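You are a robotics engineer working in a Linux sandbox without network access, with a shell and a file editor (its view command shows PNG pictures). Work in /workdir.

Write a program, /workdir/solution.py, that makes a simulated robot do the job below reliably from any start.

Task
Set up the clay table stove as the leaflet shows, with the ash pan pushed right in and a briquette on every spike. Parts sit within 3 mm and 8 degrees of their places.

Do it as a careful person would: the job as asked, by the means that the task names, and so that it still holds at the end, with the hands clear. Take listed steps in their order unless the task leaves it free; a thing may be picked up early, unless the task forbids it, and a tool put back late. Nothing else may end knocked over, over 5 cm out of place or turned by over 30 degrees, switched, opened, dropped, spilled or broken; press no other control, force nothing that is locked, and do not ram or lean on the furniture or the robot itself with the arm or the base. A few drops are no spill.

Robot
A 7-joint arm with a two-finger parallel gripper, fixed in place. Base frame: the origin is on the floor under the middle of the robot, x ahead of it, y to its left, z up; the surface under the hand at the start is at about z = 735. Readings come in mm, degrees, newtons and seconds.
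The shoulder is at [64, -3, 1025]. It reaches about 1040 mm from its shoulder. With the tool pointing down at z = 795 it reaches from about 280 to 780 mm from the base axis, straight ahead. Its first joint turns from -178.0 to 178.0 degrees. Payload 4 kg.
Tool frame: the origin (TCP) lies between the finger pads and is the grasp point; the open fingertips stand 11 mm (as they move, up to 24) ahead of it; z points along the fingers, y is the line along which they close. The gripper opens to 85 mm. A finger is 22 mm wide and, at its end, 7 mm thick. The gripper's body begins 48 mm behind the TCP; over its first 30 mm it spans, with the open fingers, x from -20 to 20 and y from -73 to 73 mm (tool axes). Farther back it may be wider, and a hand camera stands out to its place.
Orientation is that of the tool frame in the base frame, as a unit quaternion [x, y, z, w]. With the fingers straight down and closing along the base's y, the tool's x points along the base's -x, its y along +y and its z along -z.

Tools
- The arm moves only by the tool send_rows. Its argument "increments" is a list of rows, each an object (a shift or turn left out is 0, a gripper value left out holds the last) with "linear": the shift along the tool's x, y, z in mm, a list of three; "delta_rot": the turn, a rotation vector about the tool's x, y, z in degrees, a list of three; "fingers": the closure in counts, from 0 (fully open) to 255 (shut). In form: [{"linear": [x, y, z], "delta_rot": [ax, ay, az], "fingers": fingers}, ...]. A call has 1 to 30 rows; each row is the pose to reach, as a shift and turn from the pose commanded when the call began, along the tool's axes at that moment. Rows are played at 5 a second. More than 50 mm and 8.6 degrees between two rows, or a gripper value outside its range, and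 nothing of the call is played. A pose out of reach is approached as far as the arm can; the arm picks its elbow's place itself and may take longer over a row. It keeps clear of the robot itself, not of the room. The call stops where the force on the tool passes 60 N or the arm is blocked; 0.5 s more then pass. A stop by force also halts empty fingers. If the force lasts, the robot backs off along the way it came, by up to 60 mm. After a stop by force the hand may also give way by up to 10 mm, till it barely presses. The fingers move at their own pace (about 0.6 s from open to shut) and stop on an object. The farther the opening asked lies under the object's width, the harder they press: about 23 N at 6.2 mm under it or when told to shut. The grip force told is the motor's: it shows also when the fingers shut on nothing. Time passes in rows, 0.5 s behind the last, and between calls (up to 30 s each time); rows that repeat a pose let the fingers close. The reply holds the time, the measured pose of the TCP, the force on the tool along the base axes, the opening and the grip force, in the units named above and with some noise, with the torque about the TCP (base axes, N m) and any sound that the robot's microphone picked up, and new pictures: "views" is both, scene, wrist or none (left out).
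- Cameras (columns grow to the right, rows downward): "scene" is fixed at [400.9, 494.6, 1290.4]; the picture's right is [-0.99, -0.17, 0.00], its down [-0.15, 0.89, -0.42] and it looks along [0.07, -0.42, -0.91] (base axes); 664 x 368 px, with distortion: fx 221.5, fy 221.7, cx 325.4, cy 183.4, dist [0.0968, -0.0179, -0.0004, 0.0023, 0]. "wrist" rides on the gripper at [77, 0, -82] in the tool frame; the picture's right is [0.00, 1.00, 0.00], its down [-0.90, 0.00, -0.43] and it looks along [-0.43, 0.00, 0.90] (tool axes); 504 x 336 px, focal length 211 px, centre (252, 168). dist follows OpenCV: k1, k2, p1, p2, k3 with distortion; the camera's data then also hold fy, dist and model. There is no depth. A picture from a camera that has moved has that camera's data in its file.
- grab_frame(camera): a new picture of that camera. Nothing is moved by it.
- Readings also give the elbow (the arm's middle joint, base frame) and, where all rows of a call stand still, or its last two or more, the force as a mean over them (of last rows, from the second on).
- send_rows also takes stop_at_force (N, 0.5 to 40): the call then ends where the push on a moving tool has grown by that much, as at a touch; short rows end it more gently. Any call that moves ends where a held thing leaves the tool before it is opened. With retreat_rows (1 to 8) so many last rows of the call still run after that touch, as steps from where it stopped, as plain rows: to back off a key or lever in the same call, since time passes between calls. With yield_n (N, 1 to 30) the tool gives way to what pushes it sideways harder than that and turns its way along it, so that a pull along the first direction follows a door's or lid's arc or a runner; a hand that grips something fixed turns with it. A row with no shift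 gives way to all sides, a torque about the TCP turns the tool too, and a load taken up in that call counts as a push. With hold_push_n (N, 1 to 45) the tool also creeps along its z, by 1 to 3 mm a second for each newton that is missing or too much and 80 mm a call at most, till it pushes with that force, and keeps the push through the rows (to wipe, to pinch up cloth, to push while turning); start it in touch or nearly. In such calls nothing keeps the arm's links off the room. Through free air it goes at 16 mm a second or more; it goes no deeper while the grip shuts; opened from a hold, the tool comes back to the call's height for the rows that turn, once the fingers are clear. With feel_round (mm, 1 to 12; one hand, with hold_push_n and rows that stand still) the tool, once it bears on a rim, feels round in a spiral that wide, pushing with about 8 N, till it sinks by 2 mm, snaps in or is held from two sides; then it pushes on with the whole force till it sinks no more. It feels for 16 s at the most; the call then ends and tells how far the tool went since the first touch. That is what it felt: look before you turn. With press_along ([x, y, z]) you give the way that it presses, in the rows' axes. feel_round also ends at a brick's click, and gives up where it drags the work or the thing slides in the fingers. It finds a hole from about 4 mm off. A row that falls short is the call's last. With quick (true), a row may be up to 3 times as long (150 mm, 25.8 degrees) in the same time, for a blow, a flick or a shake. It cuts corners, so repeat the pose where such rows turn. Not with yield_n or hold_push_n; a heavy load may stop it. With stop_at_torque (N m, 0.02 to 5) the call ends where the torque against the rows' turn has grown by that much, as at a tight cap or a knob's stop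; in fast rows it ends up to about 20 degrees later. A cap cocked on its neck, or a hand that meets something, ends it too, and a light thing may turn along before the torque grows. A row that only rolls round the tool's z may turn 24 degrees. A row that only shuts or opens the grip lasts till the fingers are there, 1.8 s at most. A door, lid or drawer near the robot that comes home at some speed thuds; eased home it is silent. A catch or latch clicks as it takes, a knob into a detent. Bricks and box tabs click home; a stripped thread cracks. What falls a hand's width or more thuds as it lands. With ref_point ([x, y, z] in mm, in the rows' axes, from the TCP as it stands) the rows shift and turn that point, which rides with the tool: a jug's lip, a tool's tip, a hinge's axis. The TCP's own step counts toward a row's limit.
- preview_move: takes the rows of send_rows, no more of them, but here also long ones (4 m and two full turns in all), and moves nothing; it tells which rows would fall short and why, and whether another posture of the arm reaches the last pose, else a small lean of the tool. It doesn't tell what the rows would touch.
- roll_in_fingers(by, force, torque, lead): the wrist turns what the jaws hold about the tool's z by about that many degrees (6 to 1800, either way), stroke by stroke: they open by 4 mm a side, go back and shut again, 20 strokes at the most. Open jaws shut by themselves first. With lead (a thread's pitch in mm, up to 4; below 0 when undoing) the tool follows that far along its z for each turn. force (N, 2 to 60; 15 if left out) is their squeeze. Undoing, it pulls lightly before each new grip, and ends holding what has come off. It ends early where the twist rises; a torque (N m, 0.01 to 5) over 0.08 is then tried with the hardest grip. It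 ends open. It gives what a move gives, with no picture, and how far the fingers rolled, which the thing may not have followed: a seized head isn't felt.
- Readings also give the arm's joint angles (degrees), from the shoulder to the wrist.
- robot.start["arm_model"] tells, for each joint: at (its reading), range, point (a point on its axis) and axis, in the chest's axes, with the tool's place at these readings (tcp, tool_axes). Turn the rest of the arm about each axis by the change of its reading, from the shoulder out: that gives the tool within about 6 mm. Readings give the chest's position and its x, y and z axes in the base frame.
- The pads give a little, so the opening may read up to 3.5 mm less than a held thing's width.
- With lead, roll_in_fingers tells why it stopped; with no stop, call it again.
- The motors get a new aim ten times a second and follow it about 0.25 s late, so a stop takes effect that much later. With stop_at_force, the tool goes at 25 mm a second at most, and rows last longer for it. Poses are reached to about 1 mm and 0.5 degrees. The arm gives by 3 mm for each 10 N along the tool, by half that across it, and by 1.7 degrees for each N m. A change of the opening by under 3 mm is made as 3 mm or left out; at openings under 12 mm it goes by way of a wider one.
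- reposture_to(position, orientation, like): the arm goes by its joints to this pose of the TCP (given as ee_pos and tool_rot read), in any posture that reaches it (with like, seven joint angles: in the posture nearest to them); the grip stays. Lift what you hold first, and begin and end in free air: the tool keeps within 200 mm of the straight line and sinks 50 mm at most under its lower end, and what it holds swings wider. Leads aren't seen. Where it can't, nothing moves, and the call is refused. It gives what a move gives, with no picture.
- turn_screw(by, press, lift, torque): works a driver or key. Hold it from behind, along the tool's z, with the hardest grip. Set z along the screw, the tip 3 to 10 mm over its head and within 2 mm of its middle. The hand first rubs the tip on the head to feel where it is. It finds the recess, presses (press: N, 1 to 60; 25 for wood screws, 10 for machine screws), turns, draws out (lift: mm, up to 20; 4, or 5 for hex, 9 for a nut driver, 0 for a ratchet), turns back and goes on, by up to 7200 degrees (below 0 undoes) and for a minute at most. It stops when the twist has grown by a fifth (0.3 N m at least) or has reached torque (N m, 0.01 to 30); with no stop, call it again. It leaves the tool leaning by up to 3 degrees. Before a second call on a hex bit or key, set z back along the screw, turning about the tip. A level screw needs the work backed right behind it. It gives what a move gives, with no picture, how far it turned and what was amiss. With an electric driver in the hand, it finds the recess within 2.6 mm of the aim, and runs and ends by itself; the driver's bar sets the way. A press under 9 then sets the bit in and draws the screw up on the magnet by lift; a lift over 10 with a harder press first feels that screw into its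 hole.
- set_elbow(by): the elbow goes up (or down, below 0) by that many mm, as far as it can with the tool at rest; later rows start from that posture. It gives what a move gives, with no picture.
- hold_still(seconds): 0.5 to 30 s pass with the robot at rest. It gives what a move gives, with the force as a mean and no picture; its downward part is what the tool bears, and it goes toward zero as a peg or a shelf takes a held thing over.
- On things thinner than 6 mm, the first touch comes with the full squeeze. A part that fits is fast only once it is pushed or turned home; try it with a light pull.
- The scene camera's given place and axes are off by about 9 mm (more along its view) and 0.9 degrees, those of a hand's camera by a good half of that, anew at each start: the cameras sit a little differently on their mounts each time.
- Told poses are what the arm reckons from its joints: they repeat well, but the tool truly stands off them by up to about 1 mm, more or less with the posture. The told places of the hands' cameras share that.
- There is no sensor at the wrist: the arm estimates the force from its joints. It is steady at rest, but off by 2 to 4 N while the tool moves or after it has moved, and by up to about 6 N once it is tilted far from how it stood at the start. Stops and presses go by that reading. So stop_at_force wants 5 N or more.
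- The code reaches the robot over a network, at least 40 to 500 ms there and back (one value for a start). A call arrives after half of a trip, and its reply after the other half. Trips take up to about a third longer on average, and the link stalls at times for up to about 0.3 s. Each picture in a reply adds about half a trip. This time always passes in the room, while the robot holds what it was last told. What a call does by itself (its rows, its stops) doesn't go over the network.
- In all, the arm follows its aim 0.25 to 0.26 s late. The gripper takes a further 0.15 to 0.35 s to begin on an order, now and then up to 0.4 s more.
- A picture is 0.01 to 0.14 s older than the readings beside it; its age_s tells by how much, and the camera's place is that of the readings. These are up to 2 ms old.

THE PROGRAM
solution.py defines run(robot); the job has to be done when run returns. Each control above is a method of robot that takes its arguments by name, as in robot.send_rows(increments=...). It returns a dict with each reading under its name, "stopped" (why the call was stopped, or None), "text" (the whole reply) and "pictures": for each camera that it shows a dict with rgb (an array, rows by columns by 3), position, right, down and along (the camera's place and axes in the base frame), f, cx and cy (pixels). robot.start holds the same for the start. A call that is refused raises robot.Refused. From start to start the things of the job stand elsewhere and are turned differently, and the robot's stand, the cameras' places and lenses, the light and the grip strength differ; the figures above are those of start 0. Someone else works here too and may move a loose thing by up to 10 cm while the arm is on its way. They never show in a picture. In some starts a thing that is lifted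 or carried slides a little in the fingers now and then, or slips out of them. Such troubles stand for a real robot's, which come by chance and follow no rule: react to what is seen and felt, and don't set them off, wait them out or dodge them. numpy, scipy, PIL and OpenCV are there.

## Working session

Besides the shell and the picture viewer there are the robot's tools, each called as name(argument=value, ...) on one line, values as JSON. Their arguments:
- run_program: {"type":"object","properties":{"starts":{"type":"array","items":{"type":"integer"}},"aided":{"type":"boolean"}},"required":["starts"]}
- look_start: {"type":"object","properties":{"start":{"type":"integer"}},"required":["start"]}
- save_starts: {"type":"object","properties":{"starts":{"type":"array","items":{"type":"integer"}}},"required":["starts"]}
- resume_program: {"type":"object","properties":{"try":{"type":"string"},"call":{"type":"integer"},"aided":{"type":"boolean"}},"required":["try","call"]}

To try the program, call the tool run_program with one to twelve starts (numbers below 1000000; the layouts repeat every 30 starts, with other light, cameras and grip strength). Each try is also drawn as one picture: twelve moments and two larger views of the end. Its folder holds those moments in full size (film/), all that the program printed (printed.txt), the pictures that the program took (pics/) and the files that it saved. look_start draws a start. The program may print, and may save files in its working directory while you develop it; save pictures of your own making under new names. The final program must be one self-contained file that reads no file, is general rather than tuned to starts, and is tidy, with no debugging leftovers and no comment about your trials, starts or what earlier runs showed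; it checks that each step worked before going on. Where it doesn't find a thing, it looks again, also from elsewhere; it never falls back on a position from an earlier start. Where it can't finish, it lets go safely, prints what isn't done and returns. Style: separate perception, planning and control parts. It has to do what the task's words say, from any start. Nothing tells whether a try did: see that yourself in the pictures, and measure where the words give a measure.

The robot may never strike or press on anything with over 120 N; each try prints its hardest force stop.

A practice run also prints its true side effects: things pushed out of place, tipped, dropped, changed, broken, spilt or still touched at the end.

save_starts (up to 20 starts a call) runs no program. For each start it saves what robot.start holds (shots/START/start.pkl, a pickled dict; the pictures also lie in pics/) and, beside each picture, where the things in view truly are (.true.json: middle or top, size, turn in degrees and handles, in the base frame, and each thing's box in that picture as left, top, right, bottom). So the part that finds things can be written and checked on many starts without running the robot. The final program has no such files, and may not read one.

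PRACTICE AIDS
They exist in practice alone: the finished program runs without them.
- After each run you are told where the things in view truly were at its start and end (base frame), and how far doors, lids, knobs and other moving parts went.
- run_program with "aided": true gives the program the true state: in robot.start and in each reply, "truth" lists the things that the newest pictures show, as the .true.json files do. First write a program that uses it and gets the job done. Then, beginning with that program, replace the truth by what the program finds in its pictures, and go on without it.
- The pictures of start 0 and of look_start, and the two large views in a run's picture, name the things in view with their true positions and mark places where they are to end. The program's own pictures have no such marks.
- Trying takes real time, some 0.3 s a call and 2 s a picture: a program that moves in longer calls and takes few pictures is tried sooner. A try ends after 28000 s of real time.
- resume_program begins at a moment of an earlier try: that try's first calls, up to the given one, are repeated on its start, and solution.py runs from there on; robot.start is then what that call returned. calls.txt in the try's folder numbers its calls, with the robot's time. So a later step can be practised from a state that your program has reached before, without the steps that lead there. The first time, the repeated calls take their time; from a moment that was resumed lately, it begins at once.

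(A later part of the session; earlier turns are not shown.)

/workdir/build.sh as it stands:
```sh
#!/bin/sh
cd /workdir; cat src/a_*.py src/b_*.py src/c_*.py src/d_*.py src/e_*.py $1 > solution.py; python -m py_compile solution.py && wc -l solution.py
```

View /workdir/pics/v.png

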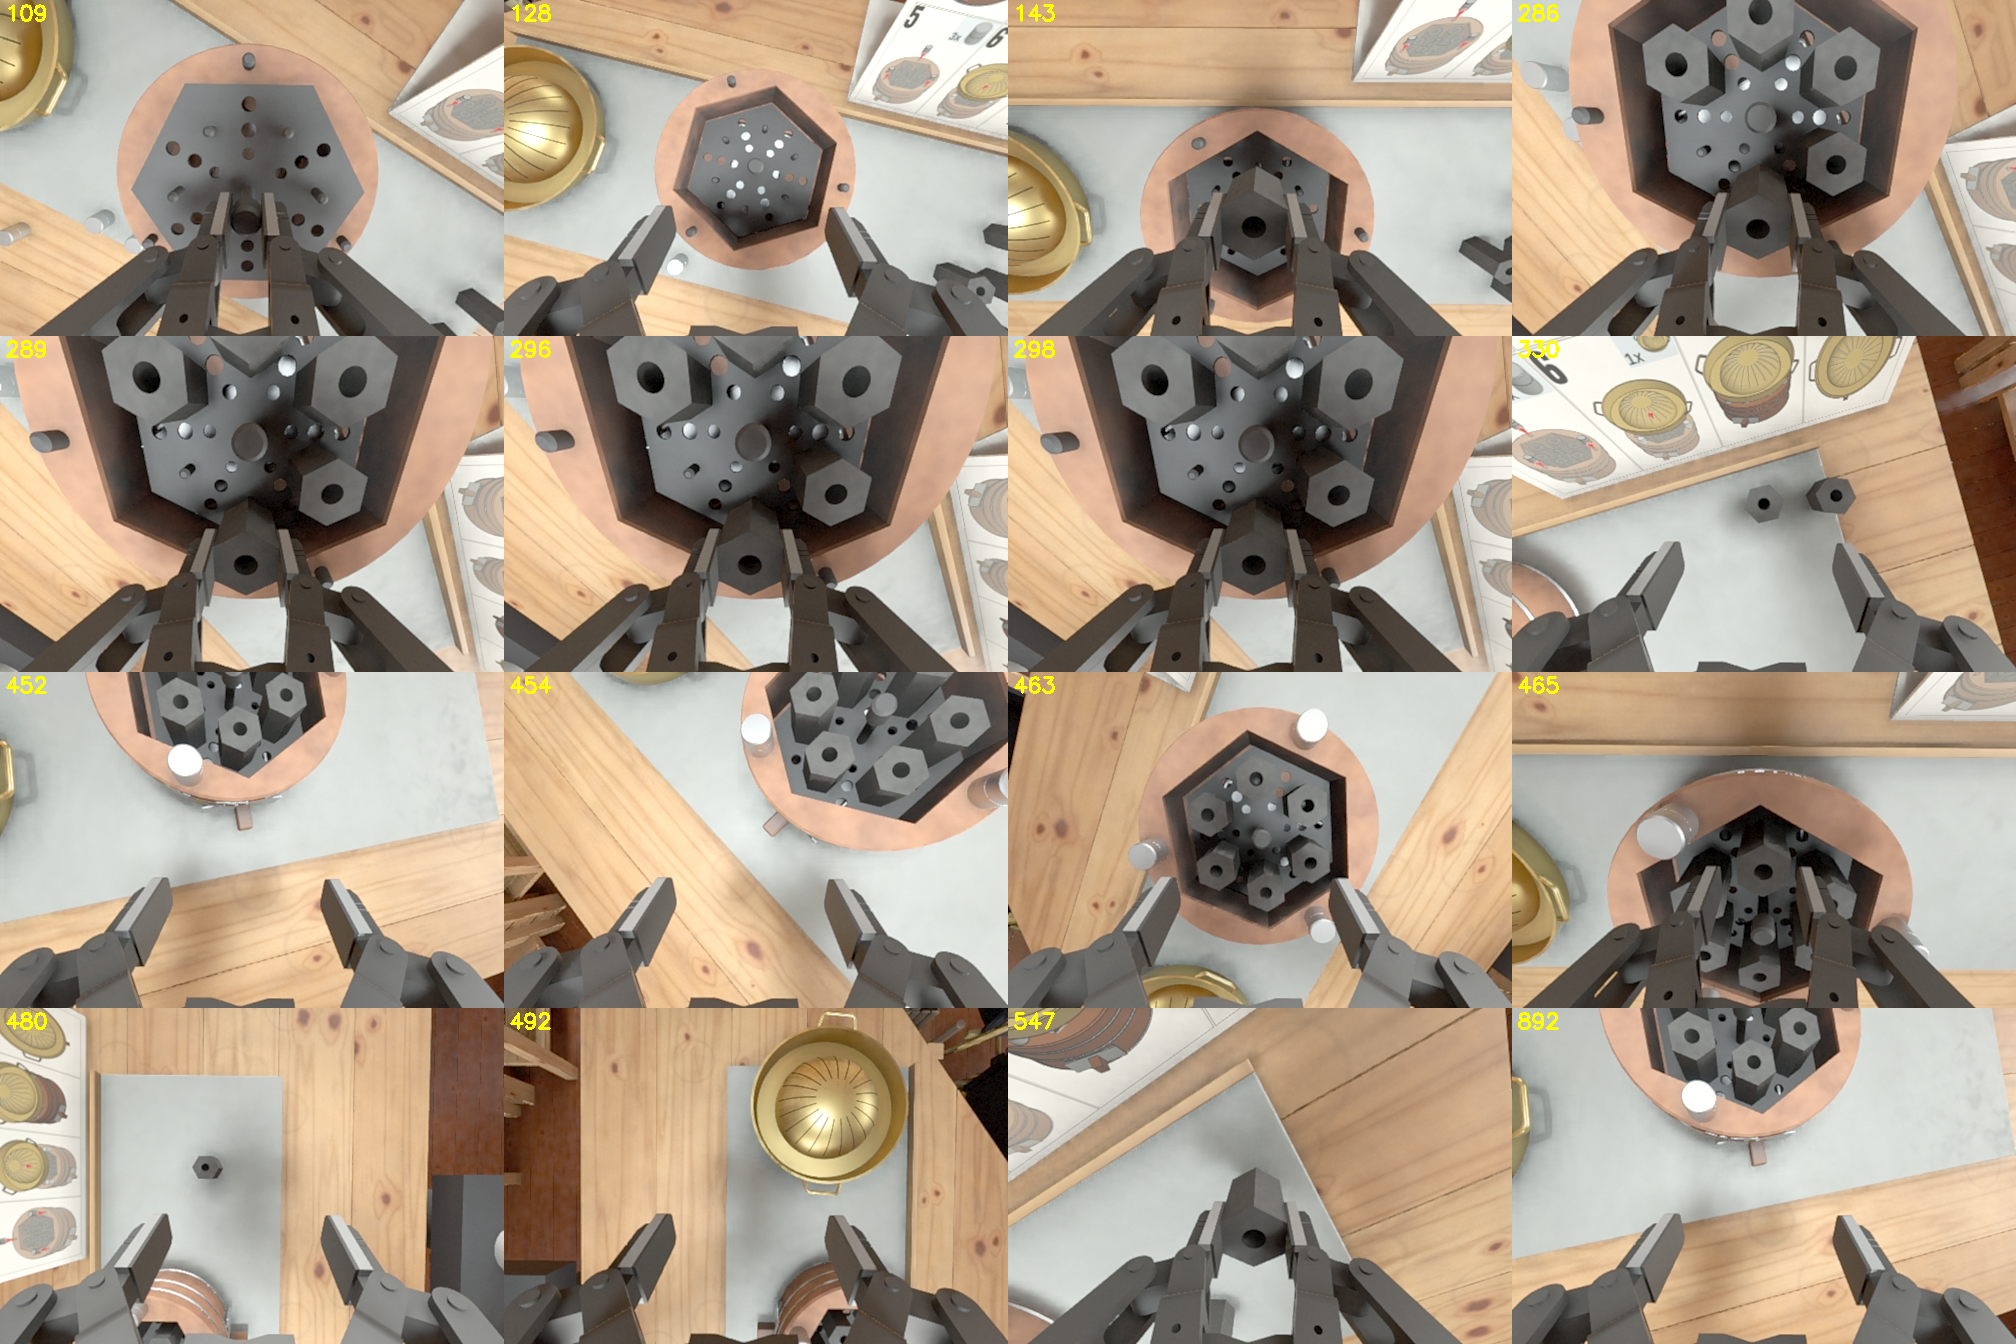

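```bash
cd /workdir && cat runs/057_start326/pics/289_wrist.json; echo; cat dev/probe.py; sed -n 255,300p runs/057_start326/calls.txt | tr '\n' ';'; echo; sed -n 415,440p runs/057_start326/calls.txt | tr '\n' ';'; grep -n "class Seat" -A75 src/d_planning.py
```

```text
{"position": [676.6, 158.0, 956.5], "right": [0.8667, -0.4989, -0.0044], "down": [-0.4543, -0.7928, 0.4063], "along": [-0.2061, -0.3501, -0.9138], "f": 210.9, "cx": 252.0, "cy": 168.0, "age_s": 0.023}


# ---- development probe ----
import pickle, time as _time
np.set_printoptions(precision=1, suppress=True, linewidth=200)
_LOG = open('log.txt', 'w')
_J = [None]
def _log(*a):
    t = _J[0].arm.reading['t'] if _J[0] else 0
    print(f'[{t:6.1f} c{_N[0]}]', *a, file=_LOG, flush=True)
_N = [0]; _VIEWS = []
_print = print
def print(*a, **k):
    _print(*a, **k)
    if 'file' not in k: _log('!!', *a)
def _wrap(cls, name, after):
    f = getattr(cls, name) if cls else globals()[name]
    def g(*a, **k):
        r = f(*a, **k); after(r, *a, **k); return r
    if cls: setattr(cls, name, g)
    else: globals()[name] = g
def _d(t): return f'{t.shape.name} {t.centre} tilt {tilt(t.pose):.1f} yaw {yaw(t.pose):.1f} sup {t.support:.2f}/{t.shown}'
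def _truth(arm, t):
    T = [x for x in arm.reading.get('truth') or [] if t.shape.name in x['name']]
    if not T: return ''
    x = min(T, key=lambda x: np.linalg.norm(t.centre - x['centre'])); return f" ERR {t.centre - x['centre']} tt {x['tilt']}"
class _Robot:
    def __init__(s, r): s._r = r; s.start = r.start; s.Refused = r.Refused
    def __getattr__(s, n):
        def f(**k):
            _N[0] += 1; r = getattr(s._r, n)(**k)
            extra = [l for l in r['text'].split('\n') if not l.startswith(('t:', 'ee_pos', 'tool_rot', 'contact_force', 'wrist_torque', 'opening', 'finger_force', 'joint angles', 'elbow', 'chest', 'joints allow', 'picture', 'wrist', 'truth', 'mean'))]
            if r['stopped'] or extra: _log('  reply', r['stopped'], r['ee_pos'], r['contact_force'], r['opening'], ' | '.join(extra)[:260])
            return r
        return f
def _looked(v, arm):
    _VIEWS.append(dict(image=arm.reading['pictures']['wrist'], tool=arm.pose, opening=arm.opening, mount=arm.camera.mount, truth=arm.reading.get('truth'), call=_N[0]))
_wrap(Arm, 'look', _looked)
_wrap(Job, '__init__', lambda r, j, robot: _J.__setitem__(0, j))
_wrap(Scene, 'find_loose', lambda r, s, *a, **k: _log('found (v%d)' % (len(_VIEWS) - 1), _d(s.stove), *['\n      ' + _d(t) for t in s.loose]))
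_wrap(Scene, 'follow', lambda r, s, t, v: _log('follow v%d' % (len(_VIEWS) - 1), r, _d(rated(t, [v], s.things(t))), _truth(_J[0].arm, t)))
_wrap(Scene, 'seated', lambda r, s, t, v: _log('seated v%d' % (len(_VIEWS) - 1), _d(r), 'moved', r.centre - t.centre, _truth(_J[0].arm, r)))
_wrap(Scene, 'settle', lambda r, s, t, v: _log('settle v%d' % (len(_VIEWS) - 1), _d(t), '=>', 'gone' if t in s.refuted else _d(s.loose[-1]) + _truth(_J[0].arm, s.loose[-1])))
_wrap(Arm, 'straighten', lambda r, a, h: _log('straightened', a.reading['joint angles']))
_wrap(Scene, 'drift', lambda r, s, v, h: _log('   drift', origin(r)))
_wrap(Seat, 'is_filled', lambda r, s, t, **k: s.errors(t)[0] < 20 and _log('   errors', s.name, np.array(s.errors(t))))
def _inhand(r, shape, grasp, v, o):
    old = Thing(shape, v.hand.pose @ grasp); R = v.hand.pose[:3, :3]
    _log('in hand v%d' % (len(_VIEWS) - 1), f'{shape.name} sup {r.support:.2f}/{r.shown} slide', R.T @ (r.centre - old.centre), rotation_vector(inverse(v.hand.pose) @ r.pose @ inverse(old.pose) @ v.hand.pose), f'w {_J[0].arm.opening}', _truth(_J[0].arm, r))
_wrap(None, 'find_in_hand', _inhand)
_wrap(Planner, 'transfer', lambda r, *a, **k: _log('plan', r and (r.thing.shape.name, r.thing.centre, round(r.cost, 1), lean_and_side(r.thing.pose @ r.grip.tool), lean_and_side(r.goal @ r.grip.tool)[1], r.grip.opening)))
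_f = Job.let_go
_LAST = [None]
def _insp(r, j, seat, left):
    if seat.shape is GRILL_PAN and _LAST[0] is not None:
        tool, grip = _LAST[0]; nominal = tool @ inverse(grip.tool); g = np.linalg.norm(grip.tool[:2, 3]); out = apply(nominal, grip.tool[:3, 3]) - origin(nominal); a = bearing(out)
        _log('   pan: seen - nominal (towards grip, across, up)', apply(turn(z=-a), origin(r.pose) - origin(nominal)), 'seen - left', apply(turn(z=-a), origin(r.pose) - origin(left.pose)), 'nominal tilt', apply(turn(z=-a), nominal[:3, 2]) * 57.3)
_wrap(Job, 'inspect', _insp)
def _lg(j):
    _LAST[0] = j.arm.pose, j.grip
    _log('let go', j.held.shape.name, Thing(j.held.shape, j.arm.pose @ j.grasp).centre, j.arm.reading['contact_force'], j.arm.reading['joint angles']); return _f(j)
Job.let_go = _lg
_run = run
def run(robot):
    try: _run(_Robot(robot))
    finally:
        _log('end', _time.process_time()); pickle.dump(_VIEWS, open('views.pkl', 'wb'))
255 557.2 s send_rows;256 558.6 s send_rows;257 559.5 s send_rows;258 560.8 s send_rows;259 562.0 s send_rows;260 563.2 s send_rows;261 564.4 s send_rows;262 566.1 s send_rows;263 574.7 s send_rows;264 576.2 s send_rows;265 581.6 s send_rows;266 587.1 s send_rows;267 590.1 s send_rows;268 591.9 s send_rows;269 594.1 s send_rows;270 595.6 s send_rows;271 600.0 s send_rows;272 600.9 s send_rows;273 603.6 s send_rows;274 604.6 s send_rows;275 611.7 s send_rows;276 614.0 s send_rows;277 615.0 s send_rows;278 617.6 s send_rows;279 618.6 s send_rows;280 621.0 s send_rows;281 622.0 s send_rows;282 624.4 s send_rows;283 625.4 s send_rows;284 639.5 s send_rows;285 640.5 s send_rows;286 642.4 s send_rows;287 643.3 s send_rows;288 647.8 s send_rows;289 648.7 s send_rows;290 653.9 s send_rows;291 654.8 s send_rows;292 656.1 s send_rows;293 657.3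 s send_rows;294 658.4 s send_rows;295 659.6 s send_rows;296 662.4 s send_rows;297 664.1 s send_rows;298 665.9 s send_rows;299 671.4 s send_rows;300 672.5 s send_rows;
415 894.6 s send_rows;416 895.9 s send_rows;417 898.5 s send_rows;418 900.3 s send_rows;419 902.0 s send_rows;420 905.8 s send_rows;421 906.7 s send_rows;422 908.0 s send_rows;423 914.0 s send_rows;424 915.0 s send_rows;425 916.3 s send_rows;426 919.4 s send_rows;427 921.2 s send_rows;428 923.4 s send_rows;429 928.5 s send_rows;430 929.6 s send_rows;431 931.2 s send_rows;432 936.0 s reposture_to;433 940.9 s send_rows;434 941.9 s send_rows;435 949.0 s send_rows;436 951.3 s send_rows;437 952.3 s send_rows;438 955.0 s send_rows;439 955.9 s send_rows;440 958.4 s send_rows;163:class Seat:
164-    """A place for a part. It is lined up at `lead` from there and let go at `short` from there."""
165-    name: str
166-    shape: Shape
167-    pose: np.ndarray
168-    lead: tuple
169-    short: tuple = (0, 0, 0)
170-
171-    def turns(self):
172-        """The poses in which the part is let go, all alike but for the part's symmetry."""
173-        return [shift(*self.short) @ self.pose @ turn(z=angle) for angle in range(0, 360, self.shape.period or 30)]
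174-
175-    def errors(self, thing):
176-        """How far the thing is from this place: in mm, and in degrees."""
177-        offset = inverse(self.pose) @ thing.pose
178-        twist = abs(wrap(yaw(offset), self.shape.period)) if self.shape.period else 0.0
179-        away = float(np.linalg.norm(thing.centre - apply(self.pose, self.shape.centre)))
180-        return away, math.hypot(tilt(offset), twist)
181-
182-    def is_filled(self, thing, at_a_pinch=False):
183-        """Whether the thing is within 3 mm and 8 degrees of this place, with a margin for the errors of seeing."""
184-        away, askew = self.errors(thing)
185-        return away < 2.7 and askew < 7 if at_a_pinch else away < 2.2 and askew < 5.5
186-
187-    def is_left(self, thing, before):
188-        """Whether the thing has clearly moved since it was seen in this place, and no longer fills it."""
189-        moved = np.linalg.norm(thing.centre - before.centre) > 1.5 or tilt(thing.pose) > tilt(before.pose) + 4
190-        return moved and not self.is_filled(thing, at_a_pinch=True)
191-
192-    def is_entered(self, thing):
193-        """Whether the thing needs no more carrying: it is in place, or it is the ash pan part way into its slot."""
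194-        x, y, z = origin(inverse(self.pose) @ thing.pose)
195-        sliding = self.shape is ASH_PAN and x > -75 and math.hypot(y, z) < 6 and self.errors(thing)[1] < 6
196-        return sliding or self.is_filled(thing)
197-
198-
199-def seats(scene):
200-    """The places in the leaflet's order."""
201-    stove = scene.stove.pose
202-    inwards = stove[:3, 0]
203-    yield Seat("ash pan", ASH_PAN, stove @ shift(-38, 0, SLOT_FLOOR - 0.5), -135 * inwards + 5 * UP, -50 * inwards)
204-    yield Seat("grate", GRATE, stove @ shift(z=LEDGE_HEIGHT), 64 * UP)
205-    off_centre = (origin(scene.placed.get("grate", scene.stove).pose) - origin(stove)) * [1, 1, 0]
206-    for number, spike in enumerate(sorted(SPIKES, key=lambda spike: -spike[0]), 1):
207-        pose = shift(*0.7 * off_centre) @ stove @ shift(*spike, LEDGE_HEIGHT + GRATE_THICKNESS)
208-        yield Seat(f"briquette {number}", BRIQUETTE, pose, 28 * UP)
209-    for number, pin in enumerate(PINS, 1):
210-        yield Seat(f"pan rest {number}", REST, stove @ shift(*pin, STOVE_HEIGHT), 22 * UP)
211-    yield Seat("grill pan", GRILL_PAN, stove @ shift(z=STOVE_HEIGHT + REST_HEIGHT) @ turn(z=90), 7 * UP)
212-
213-
214-@dataclass
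215-class Plan:
216-    thing: Thing
217-    grip: Grip
218-    goal: np.ndarray
219-    cost: float
220-
221-
222-class Planner:
223-    """Chooses grips and goals that the arm reaches and that leave the hand room."""
224-
225-    SQUEEZE_FOR_LEVEL_PAN = 25.0
226-
227-    def __init__(self, scene, reach):
228-        self.scene, self.reach = scene, reach
229-        self.squeeze = 23.0
230-
231-    @property
232-    def hang(self):
233-        """How steeply the grill pan has to hang so that the fingers, with their squeeze, bear it by its rim."""
234-        return min(40.0, math.degrees(math.acos(min(1.0, self.squeeze / self.SQUEEZE_FOR_LEVEL_PAN))))
235-
236-    def hang_on_the_spot(self, pan, grip):
237-        """As much of that hang as the arm reaches without drawing the pan away from that pose."""
238-        for angle in np.arange(self.hang, 0, -2):
```

```bash
cd /workdir && grep -n "^class Scene" -A260 src/c_perception.py
```

```text
395:class Scene:
396-    """What is known of the bench: the stove on its board, the parts in place, and the loose ones."""
397-
398-    def __init__(self, stove):
399-        self.stove = stove
400-        self.board = Thing(BOARD, stove.pose @ shift(-32, 0, -BOARD_THICKNESS))
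401-        self.backdrop = Thing(BACKDROP, stove.pose)
402-        self.bounds = [self.board, Thing(TABLE, stove.pose), self.backdrop]
403-        self.level, self.grey = stove.pose[2, 3], np.ones(3)
404-        self.placed, self.loose, self.refuted = {}, [], []
405-
406-    def things(self, without=None):
407-        return [thing for thing in [self.stove, *self.placed.values(), *self.loose] if thing is not without]
408-
409-    def obstacles(self, without=None):
410-        return self.things(without) + self.bounds
411-
412-    @property
413-    def top(self):
414-        return max(thing.corners[:, 2].max() for thing in self.things())
415-
416-    def on_board(self, points):
417-        return self.board.gaps(np.c_[points[:, :2], np.full(len(points), self.level - 5)]) < 0
418-
419-    def missing(self, shape):
420-        return KIT[shape] - sum(thing.shape is shape for thing in self.things())
421-
422-    @property
423-    def is_complete(self):
424-        return not any(map(self.missing, KIT))
425-
426-    def _tipped(self, thing):
427-        """The thing as it would lie across the board's edge, with one end on the table."""
428-        for angle in (3.5, 7):
429-            slope = shift(*thing.centre) @ turn(*-angle * self.board.pose[:3, 1]) @ shift(*-thing.centre) @ thing.pose
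430-            lowest = apply(slope, thing.shape.corners)[:, 2].min()
431-            yield Thing(thing.shape, raised(slope, self.level - BOARD_THICKNESS - lowest))
432-
433-    def _sightings(self, shape, edge_map):
434-        """Fits of the shape to whatever looks like it on the board or on the table."""
435-        others, views = self.things(), edge_map.views
436-        for (attitude, angles), drop in itertools.product(ATTITUDES[shape], (0, BOARD_THICKNESS)):
437-            poses = [resting(shape, turn(z=angle) @ attitude, self.level - drop) for angle in angles]
438-            count = 2 * self.missing(shape) + (2 * len(views) if shape.is_small else 2)
439-            for proposal in edge_map.propose(shape, poses, count, [*others, self.backdrop]):
440-                over = self.on_board(proposal.corners)
441-                if over.any() if drop == 0 else not over.all():
442-                    yield (near := fit(proposal, views, others, ON_A_SURFACE))
443-                    if ABSENT < near.support < CONFIRMED:
444-                        yield fit(near, views, others, ON_A_SURFACE, WIDE_SPANS[1:])
445-                if not shape.is_small:
446-                    yield fit(proposal, views, others, ANY_WAY, WIDE_SPANS)
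447-                if over.any() and not over.all():
448-                    yield from (fit(start, views, others, ANY_WAY) for start in self._tipped(proposal))
449-
450-    def _note_light(self, views):
451-        """Takes the colour of the light from the grey board."""
452-        points = [(x, y, BOARD_THICKNESS + 1) for x in range(-140, 141, 40) for y in range(-420, 421, 40)]
453-        seen = colours(points, self.board, views, self.things()) + 15
454-        self.grey = np.median(seen / seen.mean(1, keepdims=True), axis=0)
455-
456-    def _is_free(self, thing):
457-        return (all(thing.gap_to(other) > -4 or is_pegged(thing, other) for other in self.things())
458-                and all(thing.gap_to(bound) > -6 for bound in self.bounds))
459-
460-    def _credit(self, thing, views):
461-        """How far a sighting is believed: more for a large part, less where little of it shows or it lies oddly."""
462-        others, is_tilted = self.things(), tilt(thing.pose) > 1
463-        if thing.shape.is_small:
464-            doubt = 4 / max(thing.shown, 1) + 0.03 * is_tilted + off_colour(thing, views, others, self.grey)
465-        else:
466-            oddness = 0.12 if self.on_board(thing.corners).all() else 0.03
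467-            doubt = 16 / max(thing.shown, 1) + oddness * is_tilted - (BELIEVED - FAINT)
468-            doubt += lacks_handle(thing, views, others) if thing.shape is ASH_PAN else 0.0
469-        refuted = any(other.shape is thing.shape and distance(other.pose, thing.pose) < 8 for other in self.refuted)
470-        return thing.support - doubt - 0.08 * refuted
471-
472-    def find_loose(self, views, hints=(), least_credit=BELIEVED):
473-        """Looks for all parts that are not in place. `hints` are things worth checking where they are said to be."""
474-        self.loose = []
475-        self._note_light(views)
476-        edge_map = EdgeMap(views, [self.stove])
477-        for shape in KIT:
478-            if not self.missing(shape):
479-                continue
480-            fits = [thing for thing in self._sightings(shape, edge_map) if thing.support > FAINT]
481-            credits = {thing: self._credit(thing, views) for thing in fits}
482-            for hint in hints:
483-                if hint.shape is shape and (thing := self.locate(hint, views)).shown > 60:
484-                    credits[thing] = self._credit(thing, views) + least_credit - FAINT
485-            for thing in sorted(credits, key=credits.get, reverse=True):
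486-                if self.missing(shape) and credits[thing] > least_credit and self._is_free(thing):
487-                    thing = with_handles_found(thing, views, self.things()) if shape is GRILL_PAN else standing(thing)
488-                    self.loose.append(thing)
489-
490-    def locate(self, thing, views):
491-        """A thing that should be about there. It takes several views to tell that it lies another way."""
492-        others = self.things(thing)
493-        found = fit(thing, views, others, IN_A_SEAT, WIDE_SPANS[1:])
494-        return likelier(found, fit(thing, views, others, ANY_WAY, WIDE_SPANS)) if len(views) > 1 else found
495-
496-    def settle(self, thing, views):
497-        """Works out from close views how a small thing lies. Forgets it if it isn't there."""
498-        self.loose.remove(thing)
499-        others = self.things()
500-        starts = [turned(thing, turn(z=roll) @ turn(x=pitch))
501-                  for roll in ((0, 20, 40) if thing.shape is BRIQUETTE else (0, 90)) for pitch in (0, 15, -15)]
502-        free = max((fit(start, views, others, ANY_WAY, WIDE_SPANS) for start in starts), key=evidence)
503-        found = likelier(fit(thing, views, others, ON_A_SURFACE, WIDE_SPANS), free)
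504-        if found.support > FAINT:
505-            self.loose.append(with_socket_found(found, views, others) if thing.shape is REST else standing(found))
506-        else:
507-            self.refuted.append(thing)
508-
509-    def follow(self, thing, view):
510-        """Updates a loose thing from a close view. False where it, or one next to it, is not where it was."""
511-        found = fit(thing, [view], self.things(thing), ON_A_SURFACE, WIDE_SPANS[1:])
512-        excuses = (thing.shape is REST) + (distance(found.pose, thing.pose) < 2.5)
513-        if found.support < (CONFIRMED, FAINT, ABSENT)[excuses]:
514-            self.refuted.append(thing)
515-            return False
516-        thing.pose = found.pose
517-        for other in self.loose:
518-            if other is not thing and other.gap_to(thing) < 60:
519-                seen = fit(other, [view], self.things(other), ON_A_SURFACE)
520-                if seen.shown > 40 and seen.support < ABSENT:
521-                    return False
522-        return True
523-
524-    def seated(self, thing, views):
525-        """A part on the stove, as the views show it relative to the stove."""
526-        if thing.shape is ASH_PAN and GRATE.name in self.placed:  # Too little of it shows to tell its heading.
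527-            found = fit(thing, views, self.things(thing), UNTURNED, WIDE_SPANS[1:])
528-        else:
529-            found = self.locate(thing, views)
530-        if thing.shape is GRILL_PAN:
531-            found = with_handles_found(found, views, self.things(thing))
532-        others = [found, *(other for other in self.placed.values() if other is not thing)]
533-        found.pose = inverse(self.drift(views, others)) @ found.pose
534-        return found
535-
536-    def lacks_stove(self, views, others):
537-        """Whether the views show that the stove is not where it was."""
538-        seen = fit(self.stove, views, others, IN_A_SEAT)
539-        return seen.shown > 80 and (seen.support < ABSENT or distance(seen.pose, self.stove.pose) > 4)
540-
541-    def unseat(self, name):
542-        """Counts a part as loose again. The briquettes share the grate's fate."""
543-        riders = [other for other, thing in self.placed.items() if thing.shape is BRIQUETTE and name == GRATE.name]
544-        self.loose += [self.placed.pop(other) for other in [name, *riders]]
545-
546-    def move_stove(self, stove):
547-        """Takes the stove's new pose, and the parts in it along."""
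548-        for thing in self.placed.values():
549-            thing.pose = stove.pose @ inverse(self.stove.pose) @ thing.pose
550-        self.stove = stove
551-
552-    def drift(self, views, others):
553-        """How far the stove appears shifted in these views, which tells the arm's error in their postures."""
554-        seen = fit(self.stove, views, others, (0.7, 0.7, 0.15, 0.01, 0.01, 0.05), NEAR_SPANS[1:])
555-        return shift(*(origin(seen.pose) - origin(self.stove.pose))) if seen.support > CONFIRMED else shift()
```

```bash
cd /workdir && ./build.sh "dev/probe.py" && wc -l solution.py
```

```text
1946 solution.py
1946 solution.py
```

run_program(starts=[326], aided=true)

```text
start 326: the program ran to its end; ended at 932 s after 422 calls; force stops 0; side effects: none; picture: runs/058_start326/film.png
truly, at the start (base frame, mm): ash pan middle [540.0, -39.0, 760.0], turned 0.0 degrees; spiked grate middle [702.0, -91.0, 776.0], turned -60.0 degrees; short charcoal briquette middle [525.0, -246.0, 771.0], turned -90.0 degrees; short charcoal briquette middle [595.0, -246.0, 771.0], turned -79.0 degrees; short charcoal briquette middle [665.0, -246.0, 771.0], turned -68.0 degrees; short charcoal briquette middle [735.0, -284.0, 771.0], turned 98.0 degrees; short charcoal briquette middle [520.0, -176.0, 771.0], turned -46.0 degrees; short charcoal briquette middle [588.0, -181.0, 771.0], turned -35.0 degrees; pan rest middle [421.0, 379.0, 748.0], turned -87.0 degrees; pan rest middle [508.0, 278.0, 758.0], turned -90.0 degrees; pan rest middle [508.0, 222.0, 758.0], turned -90.0 degrees; domed grill pan middle [647.0, 508.0, 775.0], turned -95.0 degrees; clay table stove middle [672.0, 144.0, 801.0], turned -90.0 degrees; stove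 kit board middle [640.0, 144.0, 748.0], turned -90.0 degrees
truly, at the end (base frame, mm): ash pan middle [634.0, 143.0, 772.0], turned -90.0 degrees; pan rest middle [672.0, 45.0, 858.0], turned -149.0 degrees; domed grill pan middle [673.0, 144.0, 901.0], turned -90.0 degrees; clay table stove middle [672.0, 144.0, 801.0], turned -90.0 degrees; stove kit board middle [640.0, 144.0, 748.0], turned -90.0 degrees
briquette 5: a move was stopped (stopped in row 5: the held thing left the tool; the commanded pose is now the measured one)
The stove is set up.
```

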